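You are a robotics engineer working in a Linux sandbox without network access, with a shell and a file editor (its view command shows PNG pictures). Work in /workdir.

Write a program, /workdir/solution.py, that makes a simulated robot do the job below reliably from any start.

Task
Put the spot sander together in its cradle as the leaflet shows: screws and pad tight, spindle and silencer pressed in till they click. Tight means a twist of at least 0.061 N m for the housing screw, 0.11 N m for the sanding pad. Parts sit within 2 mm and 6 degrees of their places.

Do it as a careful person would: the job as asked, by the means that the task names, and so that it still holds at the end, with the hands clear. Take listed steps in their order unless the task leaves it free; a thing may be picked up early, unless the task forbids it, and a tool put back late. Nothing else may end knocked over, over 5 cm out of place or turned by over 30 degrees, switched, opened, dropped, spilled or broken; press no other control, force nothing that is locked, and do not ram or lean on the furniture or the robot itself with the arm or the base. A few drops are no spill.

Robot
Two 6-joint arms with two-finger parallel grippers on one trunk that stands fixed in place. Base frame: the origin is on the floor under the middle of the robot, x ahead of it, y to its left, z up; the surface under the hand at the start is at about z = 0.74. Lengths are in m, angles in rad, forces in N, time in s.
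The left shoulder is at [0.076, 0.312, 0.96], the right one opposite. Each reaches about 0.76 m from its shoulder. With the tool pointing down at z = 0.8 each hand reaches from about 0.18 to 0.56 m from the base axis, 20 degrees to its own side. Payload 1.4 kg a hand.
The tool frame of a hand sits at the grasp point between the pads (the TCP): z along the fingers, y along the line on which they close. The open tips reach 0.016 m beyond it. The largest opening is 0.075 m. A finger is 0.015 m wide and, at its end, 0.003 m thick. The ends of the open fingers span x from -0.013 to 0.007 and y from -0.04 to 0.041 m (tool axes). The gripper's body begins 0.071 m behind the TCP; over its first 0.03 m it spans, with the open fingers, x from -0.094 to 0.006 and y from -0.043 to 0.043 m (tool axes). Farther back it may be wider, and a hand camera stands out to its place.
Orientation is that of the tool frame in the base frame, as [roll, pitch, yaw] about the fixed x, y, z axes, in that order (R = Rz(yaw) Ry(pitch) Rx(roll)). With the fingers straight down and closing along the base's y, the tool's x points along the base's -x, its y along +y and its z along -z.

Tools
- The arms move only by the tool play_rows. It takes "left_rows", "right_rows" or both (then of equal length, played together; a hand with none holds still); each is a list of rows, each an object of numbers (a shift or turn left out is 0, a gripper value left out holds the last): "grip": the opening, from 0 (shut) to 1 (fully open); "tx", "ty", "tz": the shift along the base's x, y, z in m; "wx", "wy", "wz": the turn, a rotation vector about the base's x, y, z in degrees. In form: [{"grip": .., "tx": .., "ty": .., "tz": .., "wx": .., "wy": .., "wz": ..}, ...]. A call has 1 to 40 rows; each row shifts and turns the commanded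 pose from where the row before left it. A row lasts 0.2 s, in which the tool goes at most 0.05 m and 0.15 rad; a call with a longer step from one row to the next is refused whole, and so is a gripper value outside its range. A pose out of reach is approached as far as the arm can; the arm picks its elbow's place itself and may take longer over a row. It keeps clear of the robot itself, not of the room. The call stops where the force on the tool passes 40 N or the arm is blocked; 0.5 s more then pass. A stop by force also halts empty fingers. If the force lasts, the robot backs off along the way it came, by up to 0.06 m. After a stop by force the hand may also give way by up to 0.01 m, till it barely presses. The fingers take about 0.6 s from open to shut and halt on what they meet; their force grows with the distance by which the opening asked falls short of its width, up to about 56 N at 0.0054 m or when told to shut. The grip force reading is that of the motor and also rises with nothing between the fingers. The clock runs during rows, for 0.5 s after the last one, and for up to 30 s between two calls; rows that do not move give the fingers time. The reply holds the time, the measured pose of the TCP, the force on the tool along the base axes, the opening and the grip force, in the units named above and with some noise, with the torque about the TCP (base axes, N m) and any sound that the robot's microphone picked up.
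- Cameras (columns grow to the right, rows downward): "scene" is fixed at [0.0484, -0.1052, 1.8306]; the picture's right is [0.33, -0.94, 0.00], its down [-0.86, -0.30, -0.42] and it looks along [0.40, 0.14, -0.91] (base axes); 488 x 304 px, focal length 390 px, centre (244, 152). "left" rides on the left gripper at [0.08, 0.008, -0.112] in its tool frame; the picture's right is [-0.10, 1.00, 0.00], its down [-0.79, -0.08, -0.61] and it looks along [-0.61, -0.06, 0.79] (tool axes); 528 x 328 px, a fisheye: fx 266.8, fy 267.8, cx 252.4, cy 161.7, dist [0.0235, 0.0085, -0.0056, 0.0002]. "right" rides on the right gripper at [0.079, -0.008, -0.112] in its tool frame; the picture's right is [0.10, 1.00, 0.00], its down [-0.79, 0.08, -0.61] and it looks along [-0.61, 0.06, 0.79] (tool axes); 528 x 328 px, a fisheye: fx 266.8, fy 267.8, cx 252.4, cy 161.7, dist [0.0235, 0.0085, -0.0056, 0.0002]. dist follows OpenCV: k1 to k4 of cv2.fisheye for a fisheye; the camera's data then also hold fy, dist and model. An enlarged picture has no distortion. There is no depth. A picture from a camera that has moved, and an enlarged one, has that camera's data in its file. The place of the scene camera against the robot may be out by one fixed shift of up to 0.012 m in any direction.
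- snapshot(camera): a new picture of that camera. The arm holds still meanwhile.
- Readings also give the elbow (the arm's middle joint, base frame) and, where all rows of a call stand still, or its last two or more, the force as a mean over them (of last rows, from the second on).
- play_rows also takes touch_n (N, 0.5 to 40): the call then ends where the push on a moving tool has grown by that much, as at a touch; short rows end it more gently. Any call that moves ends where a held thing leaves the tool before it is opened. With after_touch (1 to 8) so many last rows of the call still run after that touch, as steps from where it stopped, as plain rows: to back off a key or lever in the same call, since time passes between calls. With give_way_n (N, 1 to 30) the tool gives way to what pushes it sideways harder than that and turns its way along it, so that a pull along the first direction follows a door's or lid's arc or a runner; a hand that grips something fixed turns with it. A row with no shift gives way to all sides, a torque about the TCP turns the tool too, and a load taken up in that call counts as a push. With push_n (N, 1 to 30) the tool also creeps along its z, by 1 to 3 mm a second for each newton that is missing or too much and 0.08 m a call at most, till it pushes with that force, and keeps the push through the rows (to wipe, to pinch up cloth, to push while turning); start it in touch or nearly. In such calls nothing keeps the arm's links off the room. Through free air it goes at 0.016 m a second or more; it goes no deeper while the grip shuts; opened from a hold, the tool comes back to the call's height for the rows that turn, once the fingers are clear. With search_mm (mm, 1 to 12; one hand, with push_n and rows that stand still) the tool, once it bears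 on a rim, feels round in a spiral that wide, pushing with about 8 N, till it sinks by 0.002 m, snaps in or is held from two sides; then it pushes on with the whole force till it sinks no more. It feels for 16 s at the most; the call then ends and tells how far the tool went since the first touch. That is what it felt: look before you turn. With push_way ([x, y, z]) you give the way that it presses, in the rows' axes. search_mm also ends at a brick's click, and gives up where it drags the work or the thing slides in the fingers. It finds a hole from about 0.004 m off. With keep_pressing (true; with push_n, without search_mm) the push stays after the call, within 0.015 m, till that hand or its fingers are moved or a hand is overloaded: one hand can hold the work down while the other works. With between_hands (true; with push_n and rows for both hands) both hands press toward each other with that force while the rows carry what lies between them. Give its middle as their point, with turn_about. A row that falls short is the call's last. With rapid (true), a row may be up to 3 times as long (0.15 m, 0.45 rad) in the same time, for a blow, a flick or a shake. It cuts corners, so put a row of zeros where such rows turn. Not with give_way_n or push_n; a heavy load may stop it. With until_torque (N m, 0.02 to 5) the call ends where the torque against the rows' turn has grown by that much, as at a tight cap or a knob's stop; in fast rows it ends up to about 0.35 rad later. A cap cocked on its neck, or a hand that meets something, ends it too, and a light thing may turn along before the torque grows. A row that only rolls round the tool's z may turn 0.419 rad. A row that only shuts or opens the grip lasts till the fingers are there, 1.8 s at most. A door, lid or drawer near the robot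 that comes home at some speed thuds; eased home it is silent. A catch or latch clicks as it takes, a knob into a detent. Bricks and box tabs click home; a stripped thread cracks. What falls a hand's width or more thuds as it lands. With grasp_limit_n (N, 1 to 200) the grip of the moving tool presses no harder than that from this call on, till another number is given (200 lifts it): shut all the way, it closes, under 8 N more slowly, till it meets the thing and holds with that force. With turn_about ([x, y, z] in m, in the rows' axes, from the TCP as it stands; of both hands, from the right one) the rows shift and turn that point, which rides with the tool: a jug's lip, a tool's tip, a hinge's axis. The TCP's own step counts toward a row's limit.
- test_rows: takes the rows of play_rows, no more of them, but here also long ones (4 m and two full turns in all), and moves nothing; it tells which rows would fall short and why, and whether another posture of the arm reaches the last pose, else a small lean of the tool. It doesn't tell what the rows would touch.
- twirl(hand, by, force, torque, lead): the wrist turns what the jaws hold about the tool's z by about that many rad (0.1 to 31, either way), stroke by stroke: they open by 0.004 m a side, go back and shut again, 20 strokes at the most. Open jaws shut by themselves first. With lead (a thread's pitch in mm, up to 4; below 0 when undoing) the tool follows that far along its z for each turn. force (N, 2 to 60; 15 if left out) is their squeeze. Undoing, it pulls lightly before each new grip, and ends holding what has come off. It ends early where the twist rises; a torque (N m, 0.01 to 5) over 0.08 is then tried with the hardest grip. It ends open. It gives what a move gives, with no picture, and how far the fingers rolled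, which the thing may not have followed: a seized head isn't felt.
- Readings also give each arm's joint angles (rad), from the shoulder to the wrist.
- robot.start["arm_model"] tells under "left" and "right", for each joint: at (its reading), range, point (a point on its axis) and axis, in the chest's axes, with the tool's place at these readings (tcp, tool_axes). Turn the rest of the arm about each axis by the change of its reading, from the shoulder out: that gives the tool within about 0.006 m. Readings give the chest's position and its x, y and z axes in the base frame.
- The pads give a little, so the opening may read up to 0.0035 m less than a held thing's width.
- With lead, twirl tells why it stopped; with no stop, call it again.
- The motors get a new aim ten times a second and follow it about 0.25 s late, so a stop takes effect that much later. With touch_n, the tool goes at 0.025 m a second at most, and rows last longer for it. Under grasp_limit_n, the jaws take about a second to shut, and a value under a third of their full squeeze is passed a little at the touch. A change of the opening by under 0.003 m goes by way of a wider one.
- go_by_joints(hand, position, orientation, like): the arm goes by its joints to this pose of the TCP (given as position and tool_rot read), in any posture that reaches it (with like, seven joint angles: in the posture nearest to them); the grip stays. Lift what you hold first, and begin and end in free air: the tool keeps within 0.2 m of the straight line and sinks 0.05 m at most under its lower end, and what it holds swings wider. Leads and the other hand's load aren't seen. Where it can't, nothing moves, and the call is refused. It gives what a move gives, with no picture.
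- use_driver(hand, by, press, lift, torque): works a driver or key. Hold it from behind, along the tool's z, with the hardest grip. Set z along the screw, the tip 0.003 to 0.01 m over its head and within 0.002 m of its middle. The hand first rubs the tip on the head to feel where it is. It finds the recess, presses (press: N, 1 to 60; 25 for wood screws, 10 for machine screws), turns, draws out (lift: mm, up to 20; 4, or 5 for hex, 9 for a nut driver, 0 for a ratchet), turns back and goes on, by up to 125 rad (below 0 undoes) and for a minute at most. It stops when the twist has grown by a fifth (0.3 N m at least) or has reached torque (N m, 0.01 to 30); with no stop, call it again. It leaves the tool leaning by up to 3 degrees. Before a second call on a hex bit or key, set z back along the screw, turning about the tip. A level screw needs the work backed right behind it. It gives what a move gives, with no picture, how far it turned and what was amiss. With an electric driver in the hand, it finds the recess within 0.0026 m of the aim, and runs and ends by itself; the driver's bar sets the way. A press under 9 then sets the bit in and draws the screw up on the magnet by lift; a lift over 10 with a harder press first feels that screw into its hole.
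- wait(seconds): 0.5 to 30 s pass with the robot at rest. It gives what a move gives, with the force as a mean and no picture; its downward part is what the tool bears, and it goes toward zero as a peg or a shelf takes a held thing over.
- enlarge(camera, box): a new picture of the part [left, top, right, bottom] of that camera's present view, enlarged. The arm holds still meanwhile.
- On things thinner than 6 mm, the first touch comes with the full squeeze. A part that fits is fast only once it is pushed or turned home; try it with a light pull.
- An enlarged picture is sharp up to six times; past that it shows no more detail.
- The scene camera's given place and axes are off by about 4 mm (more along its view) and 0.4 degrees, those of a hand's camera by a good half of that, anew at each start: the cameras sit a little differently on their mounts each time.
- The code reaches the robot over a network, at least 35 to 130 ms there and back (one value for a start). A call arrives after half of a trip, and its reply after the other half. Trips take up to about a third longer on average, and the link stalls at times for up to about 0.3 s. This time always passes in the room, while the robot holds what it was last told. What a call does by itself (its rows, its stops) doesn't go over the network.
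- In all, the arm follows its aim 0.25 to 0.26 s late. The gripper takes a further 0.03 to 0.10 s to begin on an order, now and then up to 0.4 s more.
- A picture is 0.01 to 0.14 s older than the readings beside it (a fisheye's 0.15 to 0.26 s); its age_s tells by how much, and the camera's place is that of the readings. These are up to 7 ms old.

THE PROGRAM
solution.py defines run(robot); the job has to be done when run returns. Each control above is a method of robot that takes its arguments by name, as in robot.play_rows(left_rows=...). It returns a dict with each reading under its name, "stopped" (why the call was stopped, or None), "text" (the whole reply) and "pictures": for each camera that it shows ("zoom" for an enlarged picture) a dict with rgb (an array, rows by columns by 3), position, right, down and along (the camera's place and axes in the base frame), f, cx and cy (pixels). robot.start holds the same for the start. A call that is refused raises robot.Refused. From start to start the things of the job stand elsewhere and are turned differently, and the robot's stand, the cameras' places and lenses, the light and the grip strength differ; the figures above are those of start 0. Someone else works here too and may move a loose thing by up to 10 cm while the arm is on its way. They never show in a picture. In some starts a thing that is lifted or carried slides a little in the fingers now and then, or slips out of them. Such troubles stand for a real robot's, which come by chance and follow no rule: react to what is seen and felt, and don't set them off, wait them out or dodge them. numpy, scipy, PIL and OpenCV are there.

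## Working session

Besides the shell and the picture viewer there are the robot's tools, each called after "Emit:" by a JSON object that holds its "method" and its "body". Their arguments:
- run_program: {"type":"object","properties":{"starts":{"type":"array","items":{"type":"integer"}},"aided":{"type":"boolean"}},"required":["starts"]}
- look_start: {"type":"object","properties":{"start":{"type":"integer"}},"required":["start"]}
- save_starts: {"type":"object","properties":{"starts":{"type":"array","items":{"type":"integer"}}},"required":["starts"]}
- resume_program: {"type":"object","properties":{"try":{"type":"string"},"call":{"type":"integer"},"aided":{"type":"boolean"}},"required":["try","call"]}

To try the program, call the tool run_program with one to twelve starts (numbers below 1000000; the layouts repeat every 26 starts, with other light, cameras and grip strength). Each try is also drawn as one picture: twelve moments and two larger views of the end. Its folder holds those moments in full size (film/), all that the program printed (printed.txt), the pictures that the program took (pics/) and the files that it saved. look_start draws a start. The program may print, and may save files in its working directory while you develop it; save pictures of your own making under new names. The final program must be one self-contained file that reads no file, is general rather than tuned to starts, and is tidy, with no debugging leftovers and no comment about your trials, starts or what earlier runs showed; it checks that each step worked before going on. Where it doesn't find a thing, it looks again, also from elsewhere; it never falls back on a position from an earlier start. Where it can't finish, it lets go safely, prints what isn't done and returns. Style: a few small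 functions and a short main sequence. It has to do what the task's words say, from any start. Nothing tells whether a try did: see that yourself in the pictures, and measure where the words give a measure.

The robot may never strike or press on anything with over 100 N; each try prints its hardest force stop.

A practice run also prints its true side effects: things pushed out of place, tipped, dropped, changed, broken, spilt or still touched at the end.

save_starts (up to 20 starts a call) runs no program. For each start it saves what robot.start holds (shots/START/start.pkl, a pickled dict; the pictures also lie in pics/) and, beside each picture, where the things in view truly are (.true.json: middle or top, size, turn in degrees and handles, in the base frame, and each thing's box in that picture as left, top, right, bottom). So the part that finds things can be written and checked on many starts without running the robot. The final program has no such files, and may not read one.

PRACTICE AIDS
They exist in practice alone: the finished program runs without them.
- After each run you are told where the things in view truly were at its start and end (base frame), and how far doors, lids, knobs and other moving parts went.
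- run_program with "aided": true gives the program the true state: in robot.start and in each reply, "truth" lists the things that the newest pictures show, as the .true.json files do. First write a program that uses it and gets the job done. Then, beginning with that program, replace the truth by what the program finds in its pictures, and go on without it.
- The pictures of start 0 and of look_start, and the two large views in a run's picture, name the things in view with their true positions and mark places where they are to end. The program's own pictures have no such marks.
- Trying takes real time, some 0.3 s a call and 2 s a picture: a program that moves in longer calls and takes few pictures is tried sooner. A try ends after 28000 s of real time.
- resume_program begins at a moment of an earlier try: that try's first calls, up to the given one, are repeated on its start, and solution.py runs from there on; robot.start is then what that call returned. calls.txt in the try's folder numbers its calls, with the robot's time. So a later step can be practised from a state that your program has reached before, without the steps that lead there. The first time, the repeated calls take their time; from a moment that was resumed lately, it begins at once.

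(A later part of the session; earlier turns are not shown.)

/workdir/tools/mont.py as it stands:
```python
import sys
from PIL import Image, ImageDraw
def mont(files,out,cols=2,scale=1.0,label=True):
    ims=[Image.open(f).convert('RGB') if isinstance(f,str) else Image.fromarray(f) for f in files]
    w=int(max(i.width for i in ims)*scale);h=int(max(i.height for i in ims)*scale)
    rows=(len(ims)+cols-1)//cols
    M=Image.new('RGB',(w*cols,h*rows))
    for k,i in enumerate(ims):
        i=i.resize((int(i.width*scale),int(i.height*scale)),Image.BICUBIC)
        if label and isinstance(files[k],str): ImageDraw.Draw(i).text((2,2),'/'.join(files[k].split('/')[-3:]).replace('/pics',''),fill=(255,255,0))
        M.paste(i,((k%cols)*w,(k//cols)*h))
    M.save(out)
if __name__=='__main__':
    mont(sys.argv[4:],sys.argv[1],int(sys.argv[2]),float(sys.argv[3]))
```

Emit:
{"method": "run_program", "body": {"starts": [0,1,2,3,4,5,6,7,11,16,17,19], "aided": true}}

```text
start 0: the program ran to its end; ended at 301 s after 204 calls; force stops 0; side effects: motor cylinder is still touched; picture: runs/022_start0/film.png
truly, at the start (base frame, m): ball bearing middle [0.324, 0.17, 0.744], turned 142.0 degrees; ball bearing middle [0.562, -0.151, 0.744], turned -36.0 degrees; bronze end plate middle [0.512, 0.108, 0.744], turned -149.0 degrees; slotted rotor middle [0.586, 0.084, 0.751], turned -70.0 degrees; motor cylinder middle [0.67, 0.258, 0.75], turned -108.0 degrees; grey end plate middle [0.382, -0.239, 0.744], turned 5.0 degrees; motor housing middle [0.578, -0.467, 0.768], turned 14.0 degrees; housing screw middle [0.485, -0.19, 0.777], turned -90.0 degrees; housing screw middle [0.485, -0.222, 0.777], turned -90.0 degrees; housing screw middle [0.485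, -0.254, 0.777], turned -90.0 degrees; sander spindle middle [0.351, -0.112, 0.754], turned 113.0 degrees; exhaust silencer middle [0.485, -0.292, 0.79], turned -90.0 degrees; sanding pad middle [0.59, -0.235, 0.789], turned -90.0 degrees; tee handle hex key middle [0.589, -0.333, 0.806], turned -90.0 degrees
truly, at the end (base frame, m): ball bearing middle [0.51, 0.008, 0.779], turned 80.0 degrees; ball bearing middle [0.562, -0.151, 0.744], turned -36.0 degrees; bronze end plate middle [0.51, 0.008, 0.782], turned -89.0 degrees; slotted rotor middle [0.51, 0.008, 0.795], turned -87.0 degrees; motor cylinder middle [0.51, 0.008, 0.796], turned -89.0 degrees; rotor vane middle [0.57, 0.318, 0.757], turned 0.0 degrees; rotor vane middle [0.57, 0.284, 0.757], turned 0.0 degrees; rotor vane middle [0.57, 0.25, 0.757], turned 0.0 degrees; rotor vane middle [0.57, 0.216, 0.757], turned 0.0 degrees; rotor vane middle [0.502, 0.018, 0.796], turned -51.0 degrees; grey end plate middle [0.382, -0.239, 0.744], turned 5.0 degrees; motor housing middle [0.578, -0.467, 0.768], turned 14.0 degrees; housing screw middle [0.485, -0.19, 0.777], turned -90.0 degrees; housing screw middle [0.485, -0.222, 0.777], turned -90.0 degrees; housing screw middle [0.485, -0.254, 0.777], turned -90.0 degrees; sander spindle middle [0.351, -0.112, 0.754], turned 113.0 degrees

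start 1: the program ran to its end; ended at 491 s after 322 calls; force stops 0; side effects: none; picture: runs/022_start1/film.png
truly, at the start (base frame, m): ball bearing middle [0.318, -0.036, 0.744], turned 178.0 degrees; ball bearing middle [0.61, -0.177, 0.744], turned 131.0 degrees; bronze end plate middle [0.44, 0.127, 0.744], turned -71.0 degrees; slotted rotor middle [0.542, 0.079, 0.751], turned 165.0 degrees; motor cylinder middle [0.382, 0.037, 0.75], turned 103.0 degrees; grey end plate middle [0.334, -0.308, 0.744], turned -66.0 degrees; motor housing middle [0.386, -0.437, 0.768], turned -148.0 degrees; housing screw middle [0.485, -0.24, 0.777], turned -90.0 degrees; housing screw middle [0.485, -0.272, 0.777], turned -90.0 degrees; housing screw middle [0.485, -0.304, 0.777], turned -90.0 degrees; sander spindle middle [0.404, -0.309, 0.754], turned 175.0 degrees; exhaust silencer middle [0.485, -0.342, 0.79], turned -90.0 degrees; sanding pad middle [0.59, -0.285, 0.789], turned -90.0 degrees; tee handle hex key middle [0.589, -0.383, 0.806], turned -90.0 degrees
truly, at the end (base frame, m): ball bearing middle [0.51, -0.04, 0.779], turned 142.0 degrees; ball bearing middle [0.61, -0.177, 0.744], turned 131.0 degrees; bronze end plate middle [0.51, -0.04, 0.782], turned -90.0 degrees; slotted rotor middle [0.51, -0.04, 0.795], turned -149.0 degrees; motor cylinder middle [0.51, -0.039, 0.796], turned -90.0 degrees; rotor vane middle [0.57, 0.268, 0.757], turned 0.0 degrees; rotor vane middle [0.57, 0.234, 0.757], turned 0.0 degrees; rotor vane middle [0.57, 0.2, 0.757], turned 0.0 degrees; rotor vane middle [0.57, 0.166, 0.757], turned 0.0 degrees; rotor vane middle [0.338, -0.037, 0.75], turned -48.0 degrees; grey end plate middle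 [0.334, -0.308, 0.744], turned -66.0 degrees; motor housing middle [0.386, -0.437, 0.768], turned -148.0 degrees; housing screw middle [0.485, -0.24, 0.777], turned -90.0 degrees; housing screw middle [0.485, -0.272, 0.777], turned -90.0 degrees; housing screw middle [0.485, -0.304, 0.777], turned -90.0 degrees; sander spindle middle [0.404, -0.309, 0.754], turned 175.0 degrees
stopped: 5 the vane does not show in the fingers

start 2: the program ran to its end; ended at 339 s after 225 calls; force stops 0; side effects: none; picture: runs/022_start2/film.png
truly, at the start (base frame, m): ball bearing middle [0.384, 0.149, 0.744], turned 22.0 degrees; ball bearing middle [0.322, 0.05, 0.744], turned 34.0 degrees; bronze end plate middle [0.403, 0.0, 0.744], turned -16.0 degrees; slotted rotor middle [0.466, 0.149, 0.751], turned 128.0 degrees; motor cylinder middle [0.456, 0.368, 0.75], turned -48.0 degrees; rotor vane middle [0.57, 0.318, 0.757], turned 0.0 degrees; rotor vane middle [0.57, 0.284, 0.757], turned 0.0 degrees; grey end plate middle [0.552, -0.167, 0.744], turned -174.0 degrees; motor housing middle [0.426, -0.434, 0.768], turned 37.0 degrees; housing screw middle [0.485, -0.19, 0.777], turned -90.0 degrees; housing screw middle [0.485, -0.222, 0.777], turned -90.0 degrees; housing screw middle [0.485, -0.254, 0.777], turned -90.0 degrees; sander spindle middle [0.574, -0.38, 0.754], turned 58.0 degrees; exhaust silencer middle [0.485, -0.292, 0.79], turned -90.0 degrees; sanding pad middle [0.59, -0.235, 0.789], turned -90.0 degrees; sander head middle [0.51, -0.029, 0.782], turned -90.0 degrees
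truly, at the end (base frame, m): ball bearing middle [0.384, 0.149, 0.744], turned 22.0 degrees; ball bearing middle [0.51, 0.01, 0.779], turned -12.0 degrees; bronze end plate middle [0.51, 0.01, 0.782], turned -90.0 degrees; slotted rotor middle [0.51, 0.01, 0.795], turned 127.0 degrees; motor cylinder middle [0.51, 0.01, 0.796], turned -90.0 degrees; rotor vane middle [0.57, 0.318, 0.757], turned 0.0 degrees; rotor vane middle [0.57, 0.284, 0.757], turned 0.0 degrees; rotor vane middle [0.57, 0.25, 0.757], turned 0.0 degrees; rotor vane middle [0.57, 0.216, 0.757], turned 0.0 degrees; rotor vane middle [0.315, -0.189, 0.75], turned -61.0 degrees; grey end plate middle [0.552, -0.167, 0.744], turned -174.0 degrees; motor housing middle [0.426, -0.434, 0.768], turned 37.0 degrees; housing screw middle [0.485, -0.19, 0.777], turned -90.0 degrees; housing screw middle [0.485, -0.222, 0.777], turned -90.0 degrees; housing screw middle [0.485, -0.254, 0.777], turned -90.0 degrees; sander spindle middle [0.574, -0.38, 0.754], turned 58.0 degrees
stopped: 5 the vane does not show in the fingers

start 3: the program ran to its end; ended at 580 s after 422 calls; force stops 1, the hardest at 40 N; side effects: motor cylinder is still touched; picture: runs/022_start3/film.png
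truly, at the start (base frame, m): ball bearing middle [0.4, 0.205, 0.744], turned -166.0 degrees; ball bearing middle [0.564, -0.148, 0.744], turned 95.0 degrees; bronze end plate middle [0.616, 0.037, 0.744], turned -45.0 degrees; slotted rotor middle [0.666, 0.262, 0.751], turned 34.0 degrees; motor cylinder middle [0.397, 0.04, 0.75], turned 126.0 degrees; grey end plate middle [0.346, -0.063, 0.744], turned 153.0 degrees; motor housing middle [0.404, -0.375, 0.768], turned -102.0 degrees; housing screw middle [0.485, -0.19, 0.777], turned -90.0 degrees; housing screw middle [0.485, -0.222, 0.777], turned -90.0 degrees; housing screw middle [0.485, -0.254, 0.777], turned -90.0 degrees; sander spindle middle [0.375, -0.206, 0.754], turned -162.0 degrees; exhaust silencer middle [0.485, -0.292, 0.79], turned -90.0 degrees; sanding pad middle [0.59, -0.235, 0.789], turned -90.0 degrees; tee handle hex key middle [0.589, -0.333, 0.806], turned -90.0 degrees
truly, at the end (base frame, m): ball bearing middle [0.509, 0.011, 0.779], turned -149.0 degrees; ball bearing middle [0.564, -0.148, 0.744], turned 95.0 degrees; bronze end plate middle [0.509, 0.011, 0.782], turned -89.0 degrees; slotted rotor middle [0.51, 0.01, 0.795], turned 56.0 degrees; motor cylinder middle [0.509, 0.011, 0.796], turned -89.0 degrees; rotor vane middle [0.57, 0.318, 0.757], turned 0.0 degrees; rotor vane middle [0.57, 0.284, 0.757], turned 0.0 degrees; rotor vane middle [0.57, 0.25, 0.757], turned 0.0 degrees; rotor vane middle [0.57, 0.216, 0.757], turned 0.0 degrees; rotor vane middle [0.502, 0.021, 0.796], turned -53.0 degrees; grey end plate middle [0.346, -0.063, 0.744], turned 153.0 degrees; motor housing middle [0.404, -0.375, 0.768], turned -102.0 degrees; housing screw middle [0.485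, -0.19, 0.777], turned -90.0 degrees; housing screw middle [0.485, -0.222, 0.777], turned -90.0 degrees; housing screw middle [0.485, -0.254, 0.777], turned -90.0 degrees; sander spindle middle [0.375, -0.206, 0.754], turned -162.0 degrees

start 4: the program ran to its end; ended at 378 s after 255 calls; force stops 1, the hardest at 40 N; side effects: none; picture: runs/022_start4/film.png
truly, at the start (base frame, m): ball bearing middle [0.536, 0.105, 0.744], turned 90.0 degrees; ball bearing middle [0.615, -0.147, 0.744], turned 71.0 degrees; bronze end plate middle [0.343, 0.104, 0.744], turned 23.0 degrees; slotted rotor middle [0.46, 0.093, 0.751], turned 133.0 degrees; motor cylinder middle [0.477, 0.306, 0.75], turned -176.0 degrees; rotor vane middle [0.57, 0.268, 0.757], turned 0.0 degrees; rotor vane middle [0.57, 0.234, 0.757], turned 0.0 degrees; grey end plate middle [0.419, -0.081, 0.744], turned 70.0 degrees; motor housing middle [0.374, -0.444, 0.768], turned 82.0 degrees; housing screw middle [0.485, -0.24, 0.777], turned -90.0 degrees; housing screw middle [0.485, -0.272, 0.777], turned -90.0 degrees; housing screw middle [0.485, -0.304, 0.777], turned -90.0 degrees; sander spindle middle [0.375, -0.253, 0.754], turned 107.0 degrees; exhaust silencer middle [0.485, -0.342, 0.79], turned -90.0 degrees; sanding pad middle [0.59, -0.285, 0.789], turned -90.0 degrees; sander head middle [0.51, -0.079, 0.782], turned -90.0 degrees
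truly, at the end (base frame, m): ball bearing middle [0.536, 0.105, 0.744], turned 90.0 degrees; ball bearing middle [0.51, -0.042, 0.779], turned 47.0 degrees; bronze end plate middle [0.51, -0.042, 0.782], turned -89.0 degrees; slotted rotor middle [0.51, -0.042, 0.795], turned 61.0 degrees; motor cylinder middle [0.51, -0.041, 0.796], turned -90.0 degrees; rotor vane middle [0.57, 0.268, 0.757], turned 0.0 degrees; rotor vane middle [0.57, 0.234, 0.757], turned 0.0 degrees; rotor vane middle [0.57, 0.2, 0.757], turned 0.0 degrees; rotor vane middle [0.57, 0.166, 0.757], turned 0.0 degrees; rotor vane middle [0.318, -0.204, 0.75], turned -61.0 degrees; grey end plate middle [0.419, -0.081, 0.744], turned 70.0 degrees; motor housing middle [0.374, -0.444, 0.768], turned 82.0 degrees; housing screw middle [0.485, -0.24, 0.777], turned -90.0 degrees; housing screw middle [0.485, -0.272, 0.777], turned -90.0 degrees; housing screw middle [0.485, -0.304, 0.777], turned -90.0 degrees; sander spindle middle [0.375, -0.253, 0.754], turned 107.0 degrees
stopped: 5 the vane does not show in the fingers

start 5: the program ran to its end; ended at 302 s after 200 calls; force stops 0; side effects: none; picture: runs/022_start5/film.png
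truly, at the start (base frame, m): ball bearing middle [0.464, 0.328, 0.744], turned 63.0 degrees; ball bearing middle [0.361, -0.436, 0.744], turned -169.0 degrees; bronze end plate middle [0.653, 0.313, 0.744], turned 147.0 degrees; slotted rotor middle [0.573, 0.154, 0.751], turned -93.0 degrees; motor cylinder middle [0.393, 0.212, 0.75], turned -26.0 degrees; rotor vane middle [0.57, 0.368, 0.757], turned 0.0 degrees; rotor vane middle [0.57, 0.334, 0.757], turned 0.0 degrees; grey end plate middle [0.335, 0.033, 0.744], turned 105.0 degrees; motor housing middle [0.608, -0.391, 0.768], turned -102.0 degrees; housing screw middle [0.485, -0.14, 0.777], turned -90.0 degrees; housing screw middle [0.485, -0.172, 0.777], turned -90.0 degrees; housing screw middle [0.485, -0.204, 0.777], turned -90.0 degrees; sander spindle middle [0.378, -0.278, 0.754], turned 148.0 degrees; exhaust silencer middle [0.485, -0.242, 0.79], turned -90.0 degrees; sanding pad middle [0.59, -0.185, 0.789], turned -90.0 degrees; tee handle hex key middle [0.589, -0.283, 0.806], turned -90.0 degrees
truly, at the end (base frame, m): ball bearing middle [0.361, -0.436, 0.744], turned -169.0 degrees; bronze end plate middle [0.51, 0.06, 0.782], turned -90.0 degrees; slotted rotor middle [0.51, 0.06, 0.795], turned -14.0 degrees; motor cylinder middle [0.51, 0.06, 0.796], turned -89.0 degrees; rotor vane middle [0.57, 0.368, 0.757], turned 0.0 degrees; rotor vane middle [0.57, 0.334, 0.757], turned 0.0 degrees; rotor vane middle [0.57, 0.3, 0.757], turned 0.0 degrees; rotor vane middle [0.57, 0.266, 0.757], turned 0.0 degrees; rotor vane middle [0.522, 0.057, 0.796], turned -15.0 degrees; grey end plate middle [0.335, 0.033, 0.744], turned 105.0 degrees; motor housing middle [0.608, -0.391, 0.768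], turned -102.0 degrees; housing screw middle [0.485, -0.14, 0.777], turned -90.0 degrees; housing screw middle [0.485, -0.172, 0.777], turned -90.0 degrees; housing screw middle [0.485, -0.204, 0.777], turned -90.0 degrees; sander spindle middle [0.378, -0.278, 0.754], turned 148.0 degrees; exhaust silencer middle [0.485, -0.242, 0.79], turned -90.0 degrees

start 6: the program ran to its end; ended at 385 s after 263 calls; force stops 0; side effects: none; picture: runs/022_start6/film.png
truly, at the start (base frame, m): ball bearing middle [0.307, -0.05, 0.744], turned 9.0 degrees; ball bearing middle [0.369, 0.117, 0.744], turned 178.0 degrees; bronze end plate middle [0.62, 0.051, 0.744], turned 0.0 degrees; slotted rotor middle [0.599, -0.164, 0.751], turned 111.0 degrees; motor cylinder middle [0.445, 0.167, 0.75], turned 27.0 degrees; grey end plate middle [0.399, -0.277, 0.744], turned 62.0 degrees; motor housing middle [0.381, -0.534, 0.768], turned -76.0 degrees; housing screw middle [0.485, -0.29, 0.777], turned -90.0 degrees; housing screw middle [0.485, -0.322, 0.777], turned -90.0 degrees; housing screw middle [0.485, -0.354, 0.777], turned -90.0 degrees; sander spindle middle [0.322, -0.427, 0.754], turned -42.0 degrees; exhaust silencer middle [0.485, -0.392, 0.79], turned -90.0 degrees; sanding pad middle [0.59, -0.335, 0.789], turned -90.0 degrees; tee handle hex key middle [0.589, -0.433, 0.806], turned -90.0 degrees
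truly, at the end (base frame, m): ball bearing middle [0.307, -0.05, 0.744], turned 9.0 degrees; ball bearing middle [0.51, -0.09, 0.779], turned 128.0 degrees; bronze end plate middle [0.51, -0.09, 0.782], turned -90.0 degrees; slotted rotor middle [0.51, -0.09, 0.795], turned 126.0 degrees; motor cylinder middle [0.51, -0.09, 0.796], turned -90.0 degrees; rotor vane middle [0.57, 0.218, 0.757], turned 0.0 degrees; rotor vane middle [0.57, 0.184, 0.757], turned 0.0 degrees; rotor vane middle [0.57, 0.15, 0.757], turned 0.0 degrees; rotor vane middle [0.57, 0.116, 0.757], turned 0.0 degrees; rotor vane middle [0.57, 0.083, 0.757], turned 0.0 degrees; grey end plate middle [0.399, -0.277, 0.744], turned 62.0 degrees; motor housing middle [0.381, -0.534, 0.768], turned -76.0 degrees; housing screw middle [0.485, -0.29, 0.777], turned -90.0 degrees; housing screw middle [0.485, -0.322, 0.777], turned -90.0 degrees; housing screw middle [0.485, -0.354, 0.777], turned -90.0 degrees; sander spindle middle [0.322, -0.427, 0.754], turned -42.0 degrees
stopped: 5 the vane is not where it was

start 7: the program ran to its end; ended at 321 s after 194 calls; force stops 0; side effects: none; picture: runs/022_start7/film.png
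truly, at the start (base frame, m): ball bearing middle [0.485, 0.455, 0.744], turned -178.0 degrees; ball bearing middle [0.629, 0.029, 0.744], turned 109.0 degrees; bronze end plate middle [0.35, 0.357, 0.744], turned 141.0 degrees; slotted rotor middle [0.306, 0.251, 0.751], turned -91.0 degrees; motor cylinder middle [0.413, -0.003, 0.75], turned -115.0 degrees; rotor vane middle [0.57, 0.418, 0.757], turned 0.0 degrees; grey end plate middle [0.295, 0.043, 0.744], turned -138.0 degrees; motor housing middle [0.369, -0.179, 0.768], turned 78.0 degrees; housing screw middle [0.485, -0.09, 0.777], turned -90.0 degrees; housing screw middle [0.485, -0.122, 0.777], turned -90.0 degrees; housing screw middle [0.485, -0.154, 0.777], turned -90.0 degrees; sander spindle middle [0.606, -0.068, 0.754], turned -149.0 degrees; exhaust silencer middle [0.485, -0.192, 0.79], turned -90.0 degrees; sanding pad middle [0.59, -0.135, 0.789], turned -90.0 degrees; tee handle hex key middle [0.589, -0.233, 0.806], turned -90.0 degrees
truly, at the end (base frame, m): ball bearing middle [0.51, 0.11, 0.779], turned 173.0 degrees; ball bearing middle [0.629, 0.029, 0.744], turned 109.0 degrees; bronze end plate middle [0.51, 0.11, 0.782], turned -90.0 degrees; slotted rotor middle [0.511, 0.11, 0.795], turned -18.0 degrees; motor cylinder middle [0.51, 0.11, 0.796], turned -90.0 degrees; rotor vane middle [0.57, 0.418, 0.757], turned 0.0 degrees; rotor vane middle [0.57, 0.384, 0.757], turned 0.0 degrees; rotor vane middle [0.57, 0.35, 0.757], turned 0.0 degrees; rotor vane middle [0.57, 0.316, 0.757], turned 0.0 degrees; rotor vane middle [0.505, 0.122, 0.815], turned -54.0 degrees; grey end plate middle [0.295, 0.043, 0.744], turned -138.0 degrees; motor housing middle [0.369, -0.179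, 0.768], turned 78.0 degrees; housing screw middle [0.485, -0.09, 0.777], turned -90.0 degrees; housing screw middle [0.485, -0.122, 0.777], turned -90.0 degrees; housing screw middle [0.485, -0.154, 0.777], turned -90.0 degrees; sander spindle middle [0.606, -0.068, 0.754], turned -149.0 degrees

start 11: the program ran to its end; ended at 240 s after 147 calls; force stops 0; side effects: none; picture: runs/022_start11/film.png
truly, at the start (base frame, m): ball bearing middle [0.482, 0.117, 0.744], turned 22.0 degrees; ball bearing middle [0.324, 0.126, 0.744], turned -35.0 degrees; bronze end plate middle [0.364, -0.006, 0.744], turned 112.0 degrees; slotted rotor middle [0.467, 0.341, 0.751], turned 130.0 degrees; motor cylinder middle [0.748, 0.265, 0.75], turned -165.0 degrees; grey end plate middle [0.6, -0.055, 0.744], turned -75.0 degrees; motor housing middle [0.379, -0.413, 0.768], turned -71.0 degrees; housing screw middle [0.485, -0.19, 0.777], turned -90.0 degrees; housing screw middle [0.485, -0.222, 0.777], turned -90.0 degrees; housing screw middle [0.485, -0.254, 0.777], turned -90.0 degrees; sander spindle middle [0.347, -0.303, 0.754], turned -171.0 degrees; exhaust silencer middle [0.485, -0.292, 0.79], turned -90.0 degrees; sanding pad middle [0.59, -0.235, 0.789], turned -90.0 degrees; tee handle hex key middle [0.589, -0.333, 0.806], turned -90.0 degrees
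truly, at the end (base frame, m): ball bearing middle [0.482, 0.117, 0.744], turned 22.0 degrees; ball bearing middle [0.51, 0.01, 0.779], turned -96.0 degrees; bronze end plate middle [0.364, -0.006, 0.744], turned 112.0 degrees; slotted rotor middle [0.467, 0.341, 0.751], turned 130.0 degrees; motor cylinder middle [0.748, 0.265, 0.75], turned -165.0 degrees; grey end plate middle [0.6, -0.055, 0.744], turned -75.0 degrees; motor housing middle [0.379, -0.413, 0.768], turned -71.0 degrees; housing screw middle [0.485, -0.19, 0.777], turned -90.0 degrees; housing screw middle [0.485, -0.222, 0.777], turned -90.0 degrees; housing screw middle [0.485, -0.254, 0.777], turned -90.0 degrees; sander spindle middle [0.347, -0.303, 0.754], turned -171.0 degrees; exhaust silencer middle [0.485, -0.292, 0.79], turned -90.0 degrees; sanding pad middle [0.59, -0.235, 0.789], turned -90.0 degrees; tee handle hex key middle [0.589, -0.333, 0.806], turned -90.0 degrees; sander head middle [0.51, -0.029, 0.782], turned -90.0 degrees

start 16: the program ran to its end; ended at 282 s after 180 calls; force stops 0; side effects: none; picture: runs/022_start16/film.png
truly, at the start (base frame, m): ball bearing middle [0.325, 0.034, 0.744], turned 20.0 degrees; ball bearing middle [0.401, -0.061, 0.744], turned -14.0 degrees; bronze end plate middle [0.522, 0.419, 0.744], turned 25.0 degrees; slotted rotor middle [0.627, -0.024, 0.751], turned -145.0 degrees; motor cylinder middle [0.493, 0.261, 0.75], turned -173.0 degrees; grey end plate middle [0.334, -0.277, 0.744], turned 129.0 degrees; motor housing middle [0.346, -0.146, 0.768], turned -118.0 degrees; housing screw middle [0.485, -0.19, 0.777], turned -90.0 degrees; housing screw middle [0.485, -0.222, 0.777], turned -90.0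 degrees; housing screw middle [0.485, -0.254, 0.777], turned -90.0 degrees; sander spindle middle [0.526, -0.125, 0.754], turned -62.0 degrees; exhaust silencer middle [0.485, -0.292, 0.79], turned -90.0 degrees; sanding pad middle [0.59, -0.235, 0.789], turned -90.0 degrees; tee handle hex key middle [0.589, -0.333, 0.806], turned -90.0 degrees
truly, at the end (base frame, m): ball bearing middle [0.325, 0.034, 0.744], turned 20.0 degrees; ball bearing middle [0.509, 0.011, 0.779], turned 41.0 degrees; bronze end plate middle [0.51, 0.01, 0.782], turned -90.0 degrees; slotted rotor middle [0.509, 0.01, 0.795], turned -89.0 degrees; motor cylinder middle [0.509, 0.01, 0.796], turned -90.0 degrees; rotor vane middle [0.57, 0.318, 0.757], turned 0.0 degrees; rotor vane middle [0.57, 0.284, 0.757], turned 0.0 degrees; rotor vane middle [0.57, 0.25, 0.757], turned 0.0 degrees; rotor vane middle [0.57, 0.216, 0.757], turned 0.0 degrees; rotor vane middle [0.501, 0.021, 0.796], turned -52.0 degrees; grey end plate middle [0.334, -0.277, 0.744], turned 129.0 degrees; motor housing middle [0.346, -0.146, 0.768], turned -118.0 degrees; housing screw middle [0.485, -0.19, 0.777], turned -90.0 degrees; housing screw middle [0.485, -0.222, 0.777], turned -90.0 degrees; housing screw middle [0.485, -0.254, 0.777], turned -90.0 degrees; sander spindle middle [0.526, -0.125, 0.754], turned -61.0 degrees

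start 17: the program ran to its end; ended at 269 s after 179 calls; force stops 0; side effects: motor head is still touched; picture: runs/022_start17/film.png
truly, at the start (base frame, m): ball bearing middle [0.35, -0.007, 0.744], turned 176.0 degrees; ball bearing middle [0.414, 0.212, 0.744], turned 19.0 degrees; bronze end plate middle [0.361, 0.293, 0.744], turned 49.0 degrees; slotted rotor middle [0.476, 0.125, 0.751], turned 37.0 degrees; motor cylinder middle [0.331, 0.067, 0.75], turned 7.0 degrees; rotor vane middle [0.57, 0.318, 0.757], turned 0.0 degrees; rotor vane middle [0.57, 0.284, 0.757], turned 0.0 degrees; grey end plate middle [0.418, 0.047, 0.744], turned 81.0 degrees; motor housing middle [0.549, -0.486, 0.768], turned 65.0 degrees; housing screw middle [0.485, -0.19, 0.777], turned -90.0 degrees; housing screw middle [0.485, -0.222, 0.777], turned -90.0 degrees; housing screw middle [0.485, -0.254, 0.777], turned -90.0 degrees; sander spindle middle [0.387, -0.237, 0.754], turned 176.0 degrees; exhaust silencer middle [0.485, -0.292, 0.79], turned -90.0 degrees; sanding pad middle [0.59, -0.235, 0.789], turned -90.0 degrees; sander head middle [0.51, -0.029, 0.782], turned -90.0 degrees
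truly, at the end (base frame, m): ball bearing middle [0.511, 0.01, 0.779], turned -129.0 degrees; ball bearing middle [0.414, 0.212, 0.744], turned 19.0 degrees; bronze end plate middle [0.511, 0.01, 0.782], turned -91.0 degrees; slotted rotor middle [0.511, 0.01, 0.795], turned 53.0 degrees; motor cylinder middle [0.511, 0.01, 0.796], turned -90.0 degrees; rotor vane middle [0.57, 0.318, 0.757], turned 0.0 degrees; rotor vane middle [0.57, 0.284, 0.757], turned 0.0 degrees; rotor vane middle [0.57, 0.25, 0.757], turned 0.0 degrees; rotor vane middle [0.57, 0.216, 0.757], turned 0.0 degrees; rotor vane middle [0.504, 0.02, 0.796], turned -55.0 degrees; grey end plate middle [0.418, 0.047, 0.744], turned 81.0 degrees; motor housing middle [0.549, -0.486, 0.768], turned 65.0 degrees; housing screw middle [0.485, -0.19, 0.777], turned -90.0 degrees; housing screw middle [0.485, -0.222, 0.777], turned -90.0 degrees; housing screw middle [0.485, -0.254, 0.777], turned -90.0 degrees; sander spindle middle [0.387, -0.237, 0.754], turned 176.0 degrees

start 19: the program ran to its end; ended at 261 s after 171 calls; force stops 0; side effects: motor rotor is still touched; picture: runs/022_start19/film.png
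truly, at the start (base frame, m): ball bearing middle [0.573, 0.178, 0.744], turned -4.0 degrees; ball bearing middle [0.281, -0.225, 0.744], turned 81.0 degrees; bronze end plate middle [0.4, 0.157, 0.744], turned -83.0 degrees; slotted rotor middle [0.278, -0.032, 0.751], turned 176.0 degrees; motor cylinder middle [0.47, 0.256, 0.75], turned -88.0 degrees; rotor vane middle [0.52, 0.168, 0.757], turned 0.0 degrees; rotor vane middle [0.52, 0.134, 0.757], turned 0.0 degrees; grey end plate middle [0.553, -0.237, 0.744], turned -87.0 degrees; motor housing middle [0.316, -0.517, 0.768], turned -25.0 degrees; housing screw middle [0.435, -0.34, 0.777], turned -90.0 degrees; housing screw middle [0.435, -0.372, 0.777], turned -90.0 degrees; housing screw middle [0.435, -0.404, 0.777], turned -90.0 degrees; sander spindle middle [0.312, -0.315, 0.754], turned -160.0 degrees; exhaust silencer middle [0.435, -0.442, 0.79], turned -90.0 degrees; sanding pad middle [0.54, -0.385, 0.789], turned -90.0 degrees; sander head middle [0.46, -0.179, 0.782], turned -90.0 degrees
truly, at the end (base frame, m): ball bearing middle [0.573, 0.178, 0.744], turned -4.0 degrees; ball bearing middle [0.46, -0.14, 0.779], turned 53.0 degrees; bronze end plate middle [0.46, -0.14, 0.782], turned -90.0 degrees; slotted rotor middle [0.461, -0.14, 0.795], turned 128.0 degrees; motor cylinder middle [0.459, -0.14, 0.796], turned -91.0 degrees; rotor vane middle [0.52, 0.168, 0.757], turned 0.0 degrees; rotor vane middle [0.52, 0.134, 0.757], turned 0.0 degrees; rotor vane middle [0.52, 0.1, 0.757], turned 0.0 degrees; rotor vane middle [0.52, 0.066, 0.757], turned 0.0 degrees; rotor vane middle [0.449, -0.145, 0.796], turned 20.0 degrees; grey end plate middle [0.553, -0.237, 0.744], turned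 -87.0 degrees; motor housing middle [0.316, -0.517, 0.768], turned -25.0 degrees; housing screw middle [0.435, -0.34, 0.777], turned -90.0 degrees; housing screw middle [0.435, -0.372, 0.777], turned -90.0 degrees; housing screw middle [0.435, -0.404, 0.777], turned -90.0 degrees; sander spindle middle [0.312, -0.315, 0.754], turned -160.0 degrees
```

```bash
cd /workdir; for s in 0 1 2 3 4 5 6 7 11 16 17 19; do echo "-- $s"; grep -h "TROUBLE\|Error\|STOP\|END" runs/022_start$s/log.txt | cut -c1-150,300-450 ; done
```

```text
-- 0
67 TROUBLE the fingers missed the first bearing
161 TROUBLE the vane does not show in the fingers
174 TROUBLE the vane does not show in the fingers
183 TROUBLE the vane does not show in the fingers
192 TROUBLE the vane does not show in the fingers
204 raceback (most recent call last): | File "solution.py", line 2037, in run | File "solution.py", line 2021, in job | File "solution.py", line 1892,ution.py", line 1350, in let_go | File "solution.py", line 1272, in hover | TypeError: 'NoneType' object is not subscriptable
204 END real 710 cpu 56 sim 300.7
-- 1
136 TROUBLE the cylinder slipped out of the fingers
197 TROUBLE the vane does not show in the fingers
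252 TROUBLE the vane does not show in the fingers
277 TROUBLE the vane does not show in the fingers
298 TROUBLE the vane does not show in the fingers
313 TROUBLE the vane does not show in the fingers
313 STOPPED the vane does not show in the fingers
322 END real 1085 cpu 73 sim 490.7
-- 2
152 TROUBLE the vane does not show in the fingers
173 TROUBLE the vane does not show in the fingers
186 TROUBLE the vane does not show in the fingers
197 TROUBLE the vane does not show in the fingers
216 TROUBLE the vane does not show in the fingers
216 STOPPED the vane does not show in the fingers
225 END real 760 cpu 58 sim 339.0
-- 3
96 TROUBLE the rotor slipped out of the fingers
111 TROUBLE the rotor is not where it was
128 TROUBLE the hand does not get to the rotor
164 TROUBLE the hand does not get to the cylinder
349 TROUBLE the vane does not show in the fingers
370 TROUBLE the vane does not show in the fingers
422 raceback (most recent call last): | File "solution.py", line 2037, in run | File "solution.py", line 2021, in job | File "solution.py", line 1892,ution.py", line 1350, in let_go | File "solution.py", line 1272, in hover | TypeError: 'NoneType' object is not subscriptable
422 END real 1267 cpu 84 sim 580.4
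-- 4
180 TROUBLE the vane does not show in the fingers
201 TROUBLE the vane does not show in the fingers
218 TROUBLE the vane does not show in the fingers
229 TROUBLE the vane does not show in the fingers
246 TROUBLE the vane does not show in the fingers
246 STOPPED the vane does not show in the fingers
255 END real 844 cpu 54 sim 378.2
-- 5
45 TROUBLE the first bearing is not where it was
200 raceback (most recent call last): | File "solution.py", line 2037, in run | File "solution.py", line 2021, in job | File "solution.py", line 1892,ution.py", line 1350, in let_go | File "solution.py", line 1272, in hover | TypeError: 'NoneType' object is not subscriptable
200 END real 640 cpu 54 sim 301.9
-- 6
94 TROUBLE no hand can take the bronze plate to its seat
167 TROUBLE the vane is not where it was
196 TROUBLE the vane is not where it was
214 TROUBLE the vane is not where it was
232 TROUBLE the vane is not where it was
260 TROUBLE the vane is not where it was
260 STOPPED the vane is not where it was
263 END real 760 cpu 62 sim 385.0
-- 7
126 TROUBLE the rotor does not show in its seat
132 TROUBLE the cylinder is not where it was
194 raceback (most recent call last): | File "solution.py", line 2037, in run | File "solution.py", line 2021, in job | File "solution.py", line 1892,ution.py", line 1350, in let_go | File "solution.py", line 1272, in hover | TypeError: 'NoneType' object is not subscriptable
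194 END real 753 cpu 56 sim 320.9
-- 11
76 TROUBLE no hand can take the bronze plate to its seat
146 TROUBLE not to be seen: bronze plate
147 Traceback (most recent call last): | File "solution.py", line 2037, in run | File "solution.py", line 2021, in job | File "solution.py", line 1892ror: 'NoneType' object is not subscriptable
147 END real 580 cpu 100 sim 239.6
-- 16
180 raceback (most recent call last): | File "solution.py", line 2037, in run | File "solution.py", line 2021, in job | File "solution.py", line 1892,ution.py", line 1350, in let_go | File "solution.py", line 1272, in hover | TypeError: 'NoneType' object is not subscriptable
180 END real 625 cpu 52 sim 282.0
-- 17
165 TROUBLE the vane does not show in the fingers
179 raceback (most recent call last): | File "solution.py", line 2037, in run | File "solution.py", line 2021, in job | File "solution.py", line 1892,ution.py", line 1350, in let_go | File "solution.py", line 1272, in hover | TypeError: 'NoneType' object is not subscriptable
179 END real 614 cpu 46 sim 268.7
-- 19
171 raceback (most recent call last): | File "solution.py", line 2037, in run | File "solution.py", line 2021, in job | File "solution.py", line 1892,ution.py", line 1350, in let_go | File "solution.py", line 1272, in hover | TypeError: 'NoneType' object is not subscriptable
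171 END real 600 cpu 54 sim 260.8
```

```bash
cd /workdir; sed -n '/===== 5/,$p' runs/022_start0/log.txt | cut -c1-170,330-450; sed -n '/===== 5/,$p' runs/022_start2/log.txt | cut -c1-150 | head -30
```

```text
134 ===== 5 fitting the vane
134 ##### vane left ease 0.81 direct True lean 18.0
136    in rack 0.96 [-0.1 -0.0 -0.0 0.0 -0.1 -0.2] [59.0 238.7 -0.0 0.0 -0.0 -0.2]
136    located [-1.3 -1.3 -0.0 0.0 -0.1 -0.7]
139    in rack 0.0 [0.0 0.0 0.0 0.0 0.0 0.0] [59.1 239.2 -0.0 0.0 -0.0 -0.4]
139    width 2.0 in hand err [-1.4 -0.0 -1.2]
141    held [0.89] [-0.1 -0.4 -0.5 -0.1 0.1 -0.1]
141    seat ease 0.9 heading -54.53 lean 17.29
145    miss out -0.50 across -0.83 z 2.6 [-0.27  0.03 -0.34] False [-3. 11. -3. -1. -4. -2.]
147    miss out -0.11 across 0.51 z 0.5 [-0.07 -0.09  0.41] True [ 1.  8. -2.  0. -6.  1.]
149    miss out 0.98 across 0.52 z 3.1 [-0.12 -0.16  0.06] True [-1.  5.  1. -3. -4. -4.]
151    miss out -0.91 across 0.39 z -3.1 [ 0.06  0.26 -0.16] True [-1.  5. -4.  1. -2. -4.]
153    miss out -0.66 across -0.56 z -1.2 [-0.32  0.2  -0.12] True [-2.  9. -3.  0. -0. -3.]
155    miss out -0.03 across 0.13 z 3.0 [-0.5  -0.17  0.19] True [-3.  7.  4. -4. -2. -3.]
157    miss out 0.29 across 0.60 z -1.5 [ 0.06  0.36 -0.  ] True [-4.  5.  8. -8.  3. -7.]
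159    down 0 out 0.23 across 0.15 in by 2.2 [0.04 0.35 0.24]
161    see VANE 0.0 0 [0.0 0.0 0.0 -0.0 -0.0 -0.0]
161    see VANE 0.0 0 [0.0 0.0 0.0 -0.0 -0.0 -0.0]
161    held [0.0, 0.0] [0.0 0.0 0.0 -0.0 -0.0 -0.0]
161 TROUBLE the vane does not show in the fingers
162    seat ease 0.89 heading -54.14 lean 17.5
166    miss out 0.76 across -0.61 z 2.8 [-0.37 -0.13  0.03] False [-3. 11. -3. -1. -4. -2.]
168    miss out -0.27 across 0.98 z -0.3 [-0.05 -0.14  0.25] True [ 1.  8. -5.  0. -4. -3.]
170    miss out 0.53 across 0.20 z 0.9 [-0.18  0.11 -0.29] True [-1.  5.  2. -5. -1. -4.]
172    down 0 out 0.52 across 0.08 in by 4.6 [-0.1   0.21 -0.31]
174    see VANE 0.0 0 [-0.0 0.0 0.0 -0.0 0.0 0.0]
174    see VANE 0.0 0 [-0.0 0.0 0.0 -0.0 0.0 0.0]
174    held [0.0, 0.0] [0.0 0.0 0.0 -0.0 0.0 -0.0]
174 TROUBLE the vane does not show in the fingers
175    seat ease 0.89 heading -54.06 lean 17.69
179    miss out 0.79 across 0.14 z 1.6 [-0.22 -0.17 -0.15] False [-3. 11. -3. -1. -4. -2.]
181    down 0 out 0.72 across -0.03 in by 5.1 [-0.12  0.02 -0.09]
183    see VANE 0.0 0 [-0.0 0.0 0.0 -0.0 -0.0 -0.0]
183    see VANE 0.0 0 [-0.0 0.0 0.0 -0.0 -0.0 -0.0]
183    held [0.0, 0.0] [0.0 0.0 0.0 -0.0 0.0 -0.0]
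183 TROUBLE the vane does not show in the fingers
184    seat ease 0.89 heading -53.7 lean 17.73
188    miss out 0.16 across 0.13 z 2.1 [-0.32 -0.3   0.2 ] False [-3. 11. -3. -1. -4. -2.]
190    down 0 out 0.57 across 0.11 in by 7.8 [-0.06  0.09  0.26]
192    see VANE 0.0 0 [0.0 0.0 0.0 0.0 0.0 -0.0]
192    see VANE 0.0 0 [0.0 0.0 0.0 0.0 0.0 -0.0]
192    held [0.0, 0.0] [0.0 0.0 0.0 -0.0 0.0 -0.0]
192 TROUBLE the vane does not show in the fingers
193    seat ease 0.89 heading -52.01 lean 17.8
197    miss out -0.51 across -0.22 z 2.2 [-0.25 -0.15 -0.24] False [-3. 11. -3. -1. -4. -2.]
199    down 0 out 2.56 across -0.40 in by 1.6 [-0.4  -0.37 -0.12]
201    see VANE 0.42 4 [0.0 0.0 -0.0 -0.0 -0.0 -0.0]
201    see VANE 0.36 4 [0.1 0.0 -0.0 0.0 0.0 -0.0]
201    held [0.42, 0.36] [-0.0 0.0 0.0 -0.0 -0.0 0.0]
201    down 1 out -0.89 across 0.22 in by 10.3 [-0.41 -0.4  -1.05]
201    rotor off 2.84 turn -2.84 [-0.8 -0.5 44.0 0.0 0.0 -15.7]
204 raceback (most recent call last): | File "solution.py", line 2037, in run | File "solution.py", line 2021, in job | File "solution.py", line 1892, in mount | File "soo | File "solution.py", line 1272, in hover | TypeError: 'NoneType' object is not subscriptable
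204 END real 710 cpu 56 sim 300.7
133 ===== 5 fitting the vane
133 ##### vane left ease 0.82 direct True lean 18.0
135    in rack 0.93 [-0.1 -0.0 -0.0 -0.0 -0.1 -0.3] [58.5 238.4 -0.0 0.0 -0.0 -0.3]
135    located [-2.1 -1.5 -0.0 0.0 -0.1 -0.7]
138    in rack 0.0 [0.0 0.0 0.0 0.0 0.0 0.0] [58.6 239.0 -0.0 0.0 -0.0 -0.3]
138    width 2.2 in hand err [-2.1 0.0 -1.3]
140    held [0.87] [-0.1 -0.0 -0.8 -0.1 0.0 0.0]
140    seat ease 0.89 heading -53.15 lean 17.4
144    miss out -0.46 across -0.45 z 2.8 [-0.32 -0.1  -0.63] False [-3.  9. -2.  0. -2. -4.]
146    miss out 1.42 across 0.88 z 2.9 [-0.08 -0.38 -0.06] True [-0.  3.  5. -2. -5. -1.]
148    miss out -0.20 across 0.03 z -2.2 [-0.08  0.17 -0.09] True [-2.  1.  3. -3. -2. -3.]
150    down 0 out -0.29 across -0.13 in by 3.4 [ 0.06  0.41 -0.1 ]
152    see VANE 0.0 0 [0.0 -0.0 0.0 0.0 0.0 0.0]
152    see VANE 0.0 0 [0.0 -0.0 0.0 0.0 0.0 0.0]
152    held [0.0, 0.0] [0.0 0.0 0.0 -0.0 -0.0 -0.0]
152 TROUBLE the vane does not show in the fingers
153    seat ease 0.89 heading -53.59 lean 17.52
157    miss out 0.22 across -1.72 z 2.4 [-0.49 -0.42 -0.38] False [-3.  9. -2.  0. -2. -4.]
159    miss out 1.88 across -0.20 z -0.0 [ 0.03 -0.33 -0.05] True [  2.  -2.  14. -10.  -8.  -2.]
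161    miss out -0.57 across -0.27 z 3.2 [-0.2  -0.29 -0.11] True [  1.   1.  11. -12.  -8.  -3.]
163    miss out 0.10 across -0.54 z 4.0 [-0.49 -0.22  0.26] True [  0.   2.  10. -11.  -4.  -2.]
165    miss out -0.02 across -0.49 z 4.1 [-0.66 -0.33 -0.08] True [-2.  4.  7. -8. -2. -4.]
167    see VANE 0.41 34 [-0.1 -0.1 0.1 -0.0 0.0 0.0]
167    held [0.41, 0.64] [-3.5 -0.1 -5.1 -0.0 -1.7 -0.0]
167    miss out -1.61 across 0.97 z -5.6 [1.13 1.06 0.02] True [ -3.   1.  12. -11.  -1.  -3.]
169    miss out -0.90 across 0.67 z -3.1 [ 0.55  0.4  -0.21] True [ -0. -17.  36. -29. -10.  -1.]
171    down 0 out -0.33 across 0.39 in by 2.7 [ 0.4   0.27 -0.01]
173    see VANE 0.0 0 [-0.0 -0.0 -0.0 0.0 0.0 0.0]
173    see VANE 0.0 0 [-0.0 -0.0 -0.0 0.0 0.0 0.0]
173    held [0.0, 0.0] [0.0 -0.0 0.0 -0.0 -0.0 -0.0]
```

```bash
cd /workdir; f(){ echo "---- $1"; awk -v a=$2 -v b=$3 '$1>=a && $1<=b' runs/022_start$1/log.txt | grep -v "miss out\|seat ease" | cut -c1-170; }; f 0 42 85; f 3 85 180; f 6 78 170 | grep -v "down\|home\|TRUE\|==\|width\|held"
```

```text
---- 0
42 ERRORS first 0,1,0 | bronz -2,1,2 | rotor -0,-0,0 | cylin -1,-0,0 | grey  -0,0,1 | secon -0,-0,0 | housi -0,1,0 | spind -1,-1,-8 | vaneR 0,-0,0 | screR -0,0,0 | pad R 
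42 == saved 0 parts real 242 sim 80.6
42 ===== 1 fitting the first bearing
42 ##### first bearing right ease 0.68 direct True lean 18.0
44    located [-0.1 1.1 0.0 0.1 0.0 3.7]
48    width 26.1 in hand err [-0.6 0.0 -0.8]
50    held [0.72] [-0.6 0.3 -1.0 -0.4 0.1 0.2]
58    down 0 out 0.07 across -0.02 in by 2.2 [-0.27 -0.05 -0.13]
62    see BEARING 0.0 0 [0.0 -0.0 0.0 0.0 0.0 0.0]
62    see BEARING 0.0 0 [0.0 -0.0 0.0 0.0 0.0 0.0]
62    result 0.97 18 [-3.3 -0.5 2.4 -0.4 -0.9 0.0]
62 ##### first bearing left ease 0.56 direct True lean 18.0
65    in rack 0.99 [0.4 0.8 -0.5 -0.4 2.1 -0.1] [0.0 0.0 0.0 0.0 0.0 0.0]
65    located [1.2 0.9 -0.4 -0.4 2.1 -0.1]
67 TROUBLE the fingers missed the first bearing
71    result 0.97 7 [-0.1 -0.2 0.4 0.3 -0.2 0.0]
71    TRUE ball bearing [ 0. -2. 39.] 80.0 0
71 == saved 1 bearing real 324 sim 129.3
71 ===== 2 fitting the bronze plate
71 ##### bronze plate left ease 0.9 direct True lean 18.0
73    located [-1.2 1.9 -0.0 -0.1 0.0 1.1]
75    width 55.5 in hand err [1.5 0.0 -1.1]
77    held [0.85] [-1.4 -0.2 -0.2 -0.2 -0.3 0.2]
85    down 0 out -0.05 across 0.20 in by 3.5 [ 0.23  0.28 -0.31]
---- 3
85    home 3.0 out 0.13 across 0.47 height -0.4 [0.35 0.18 0.27]
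89    result 0.98 5 [-0.2 0.0 0.2 0.0 -0.3 1.1]
89    TRUE bronze end plate [-1.  1. 42.] -89.0 0
89 == saved 2 plate real 356 sim 141.9
89 ===== 3 fitting the rotor
89 ##### rotor left ease 0.72 direct True lean 30.0
91    located [0.3 -0.2 0.0 0.1 -0.1 0.0]
93    width 31.2 in hand err [0.2 0.0 -0.8]
95    held [0.78] [0.7 0.1 0.2 -0.1 0.4 0.1]
96   ! stopped in row 8 (left hand): the held thing left the tool; the commanded pose is now the measured one
96 TROUBLE the rotor slipped out of the fingers
100    see CRADLE 0.16 1050 [-2.9 -4.9 10.1 3.8 0.7 1.4]
100    see CRADLE 0.18 1041 [5.5 26.0 12.3 2.8 2.6 0.5]
101    see CRADLE 0.2 1092 [5.6 3.4 -0.5 -0.8 -0.6 -0.8]
101    see CRADLE 0.2 1032 [15.5 14.3 28.9 4.4 1.9 -0.1]
109    found 1 rotor 0.76 [143.3 277.4 0.0 0.0 0.0 29.4]
109 ##### rotor left ease 0.74 direct True lean 24.0
111    see ROTOR 0.28 306 [23.7 9.9 9.6 -1.3 -7.2 1.9]
111 TROUBLE the rotor is not where it was
113   ! stopped in row 12 (left hand): the force on the tool passed its limit at 40 N (the readings are from after the stop); the commanded pose is now the measured one
115    see CRADLE 0.13 1091 [-0.6 0.3 8.1 0.1 1.3 0.3]
115    see CRADLE 0.17 1091 [12.8 16.2 19.1 -0.1 1.9 0.7]
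116    see CRADLE 0.17 1096 [5.1 8.8 15.7 -1.5 0.4 2.5]
116    see CRADLE 0.19 1113 [-19.7 14.5 -12.6 -1.4 0.6 -1.1]
119    found 0 rotor 0.83 [108.2 279.0 0.0 0.0 0.0 29.3]
119 ##### rotor left ease 1.05 direct True lean 18.0
121    located [30.5 -1.4 0.0 0.1 0.0 0.4]
121 ##### rotor left ease 0.89 direct True lean 24.0
123    located [1.7 -0.4 -0.0 0.1 -0.1 -0.3]
128 TROUBLE the hand does not get to the rotor
132    see CRADLE 0.14 1104 [-14.1 6.1 0.1 1.4 1.3 0.2]
132    see CRADLE 0.16 1113 [-16.7 4.6 -18.5 2.5 0.2 0.5]
133    see CRADLE 0.23 1106 [-6.2 -5.6 -14.1 1.6 -0.3 -0.5]
133    see CRADLE 0.28 1111 [-17.4 13.1 -20.2 3.0 -0.8 2.3]
136    found 0 rotor 0.83 [135.7 277.4 0.0 0.0 0.0 29.2]
136 ##### rotor left ease 0.89 direct True lean 24.0
138    located [7.1 -0.6 0.1 0.1 -0.1 0.4]
141    width 30.8 in hand err [2.8 -0.0 0.8]
143    held [0.72] [0.9 0.1 2.1 0.1 0.7 0.5]
145    see CRADLE 0.16 790 [-2.1 6.8 -5.8 0.4 -1.3 -0.7]
147    see CRADLE 0.55 593 [5.8 -5.9 6.4 -1.0 -0.2 0.2]
153    down 0 out 0.15 across 0.16 in by 1.9 [ 0.01 -0.39 -0.52]
157    result 0.99 53 [-0.0 0.1 -0.2 0.3 0.0 0.6]
157    TRUE slotted rotor [-1.  1. 55.] 56.0 0
157 == saved 3 rotor real 523 sim 233.6
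157 ===== 4 fitting the cylinder
157 ##### cylinder left ease 0.95 direct True lean 18.0
159    located [2.5 -1.2 0.0 -0.1 0.1 -0.2]
164 TROUBLE the hand does not get to the cylinder
171    found 0 cylinder 0.72 [-114.0 29.8 0.0 -0.0 -0.0 -145.3]
171 ##### cylinder left ease 0.95 direct True lean 18.0
173    located [0.9 -0.6 -0.0 -0.0 0.1 1.5]
179    width 55.6 in hand err [-1.0 0.0 -0.2]
---- 6
94    result 0.83 29 [0.5 -0.5 -3.0 -2.8 2.0 -0.0]
94 ##### bronze plate left ease -inf direct False lean -30.0
94 TROUBLE no hand can take the bronze plate to its seat
98    result 0.78 18 [-0.1 -0.1 -2.3 0.0 0.1 -0.0]
98 ##### rotor right ease 0.92 direct True lean 24.0
100    located [-0.7 0.6 0.0 -0.1 0.0 0.1]
120    result 0.99 46 [0.0 -0.0 -0.1 0.3 -0.2 -0.1]
120 ##### cylinder right ease 0.46 direct False lean 36.0
123    located [-1.6 0.5 -0.0 0.0 -0.0 1.3]
127    better place [(np.float64(1.215142156499262), np.int64(7))] [-130.0 0.0 0.0 0.0 0.0 84.0]
132 ##### cylinder right ease 1.12 direct True lean 12.0
135    located [-0.8 0.7 0.0 0.0 0.1 -0.5]
164    result 1.0 8 [-0.0 0.0 -0.4 0.0 -0.0 -0.0]
164 ##### vane left ease 0.61 direct True lean 30.0
167    in rack 0.23 [-0.1 -0.4 -0.0 0.2 -0.1 -0.0] [59.2 239.3 -0.0 0.0 -0.0 0.1]
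167 TROUBLE the vane is not where it was
```

```bash
cd /workdir; ls runs/022_start3/o01[01]* runs/022_start6/o016[67]* | tr '\n' ' '; python3 tools/mont.py v/a.png 4 0.7 runs/022_start3/o0095* runs/022_start3/o0100* runs/022_start3/o0111* runs/022_start3/o0115* runs/022_start3/o0121* runs/022_start3/o0145* runs/022_start6/o0167* runs/022_start0/o0139*VANE_RACK* runs/022_start0/o0161*CRADLE* runs/022_start7/o0132*
```

```text
runs/022_start3/o0100_CRADLE.jpg runs/022_start3/o0101_CRADLE.jpg runs/022_start3/o0106_CRADLE.jpg runs/022_start3/o0111_ROTOR.jpg runs/022_start3/o0115_CRADLE.jpg runs/022_start3/o0116_CRADLE.jpg runs/022_start6/o0167_VANE_RACK.jpg 
```

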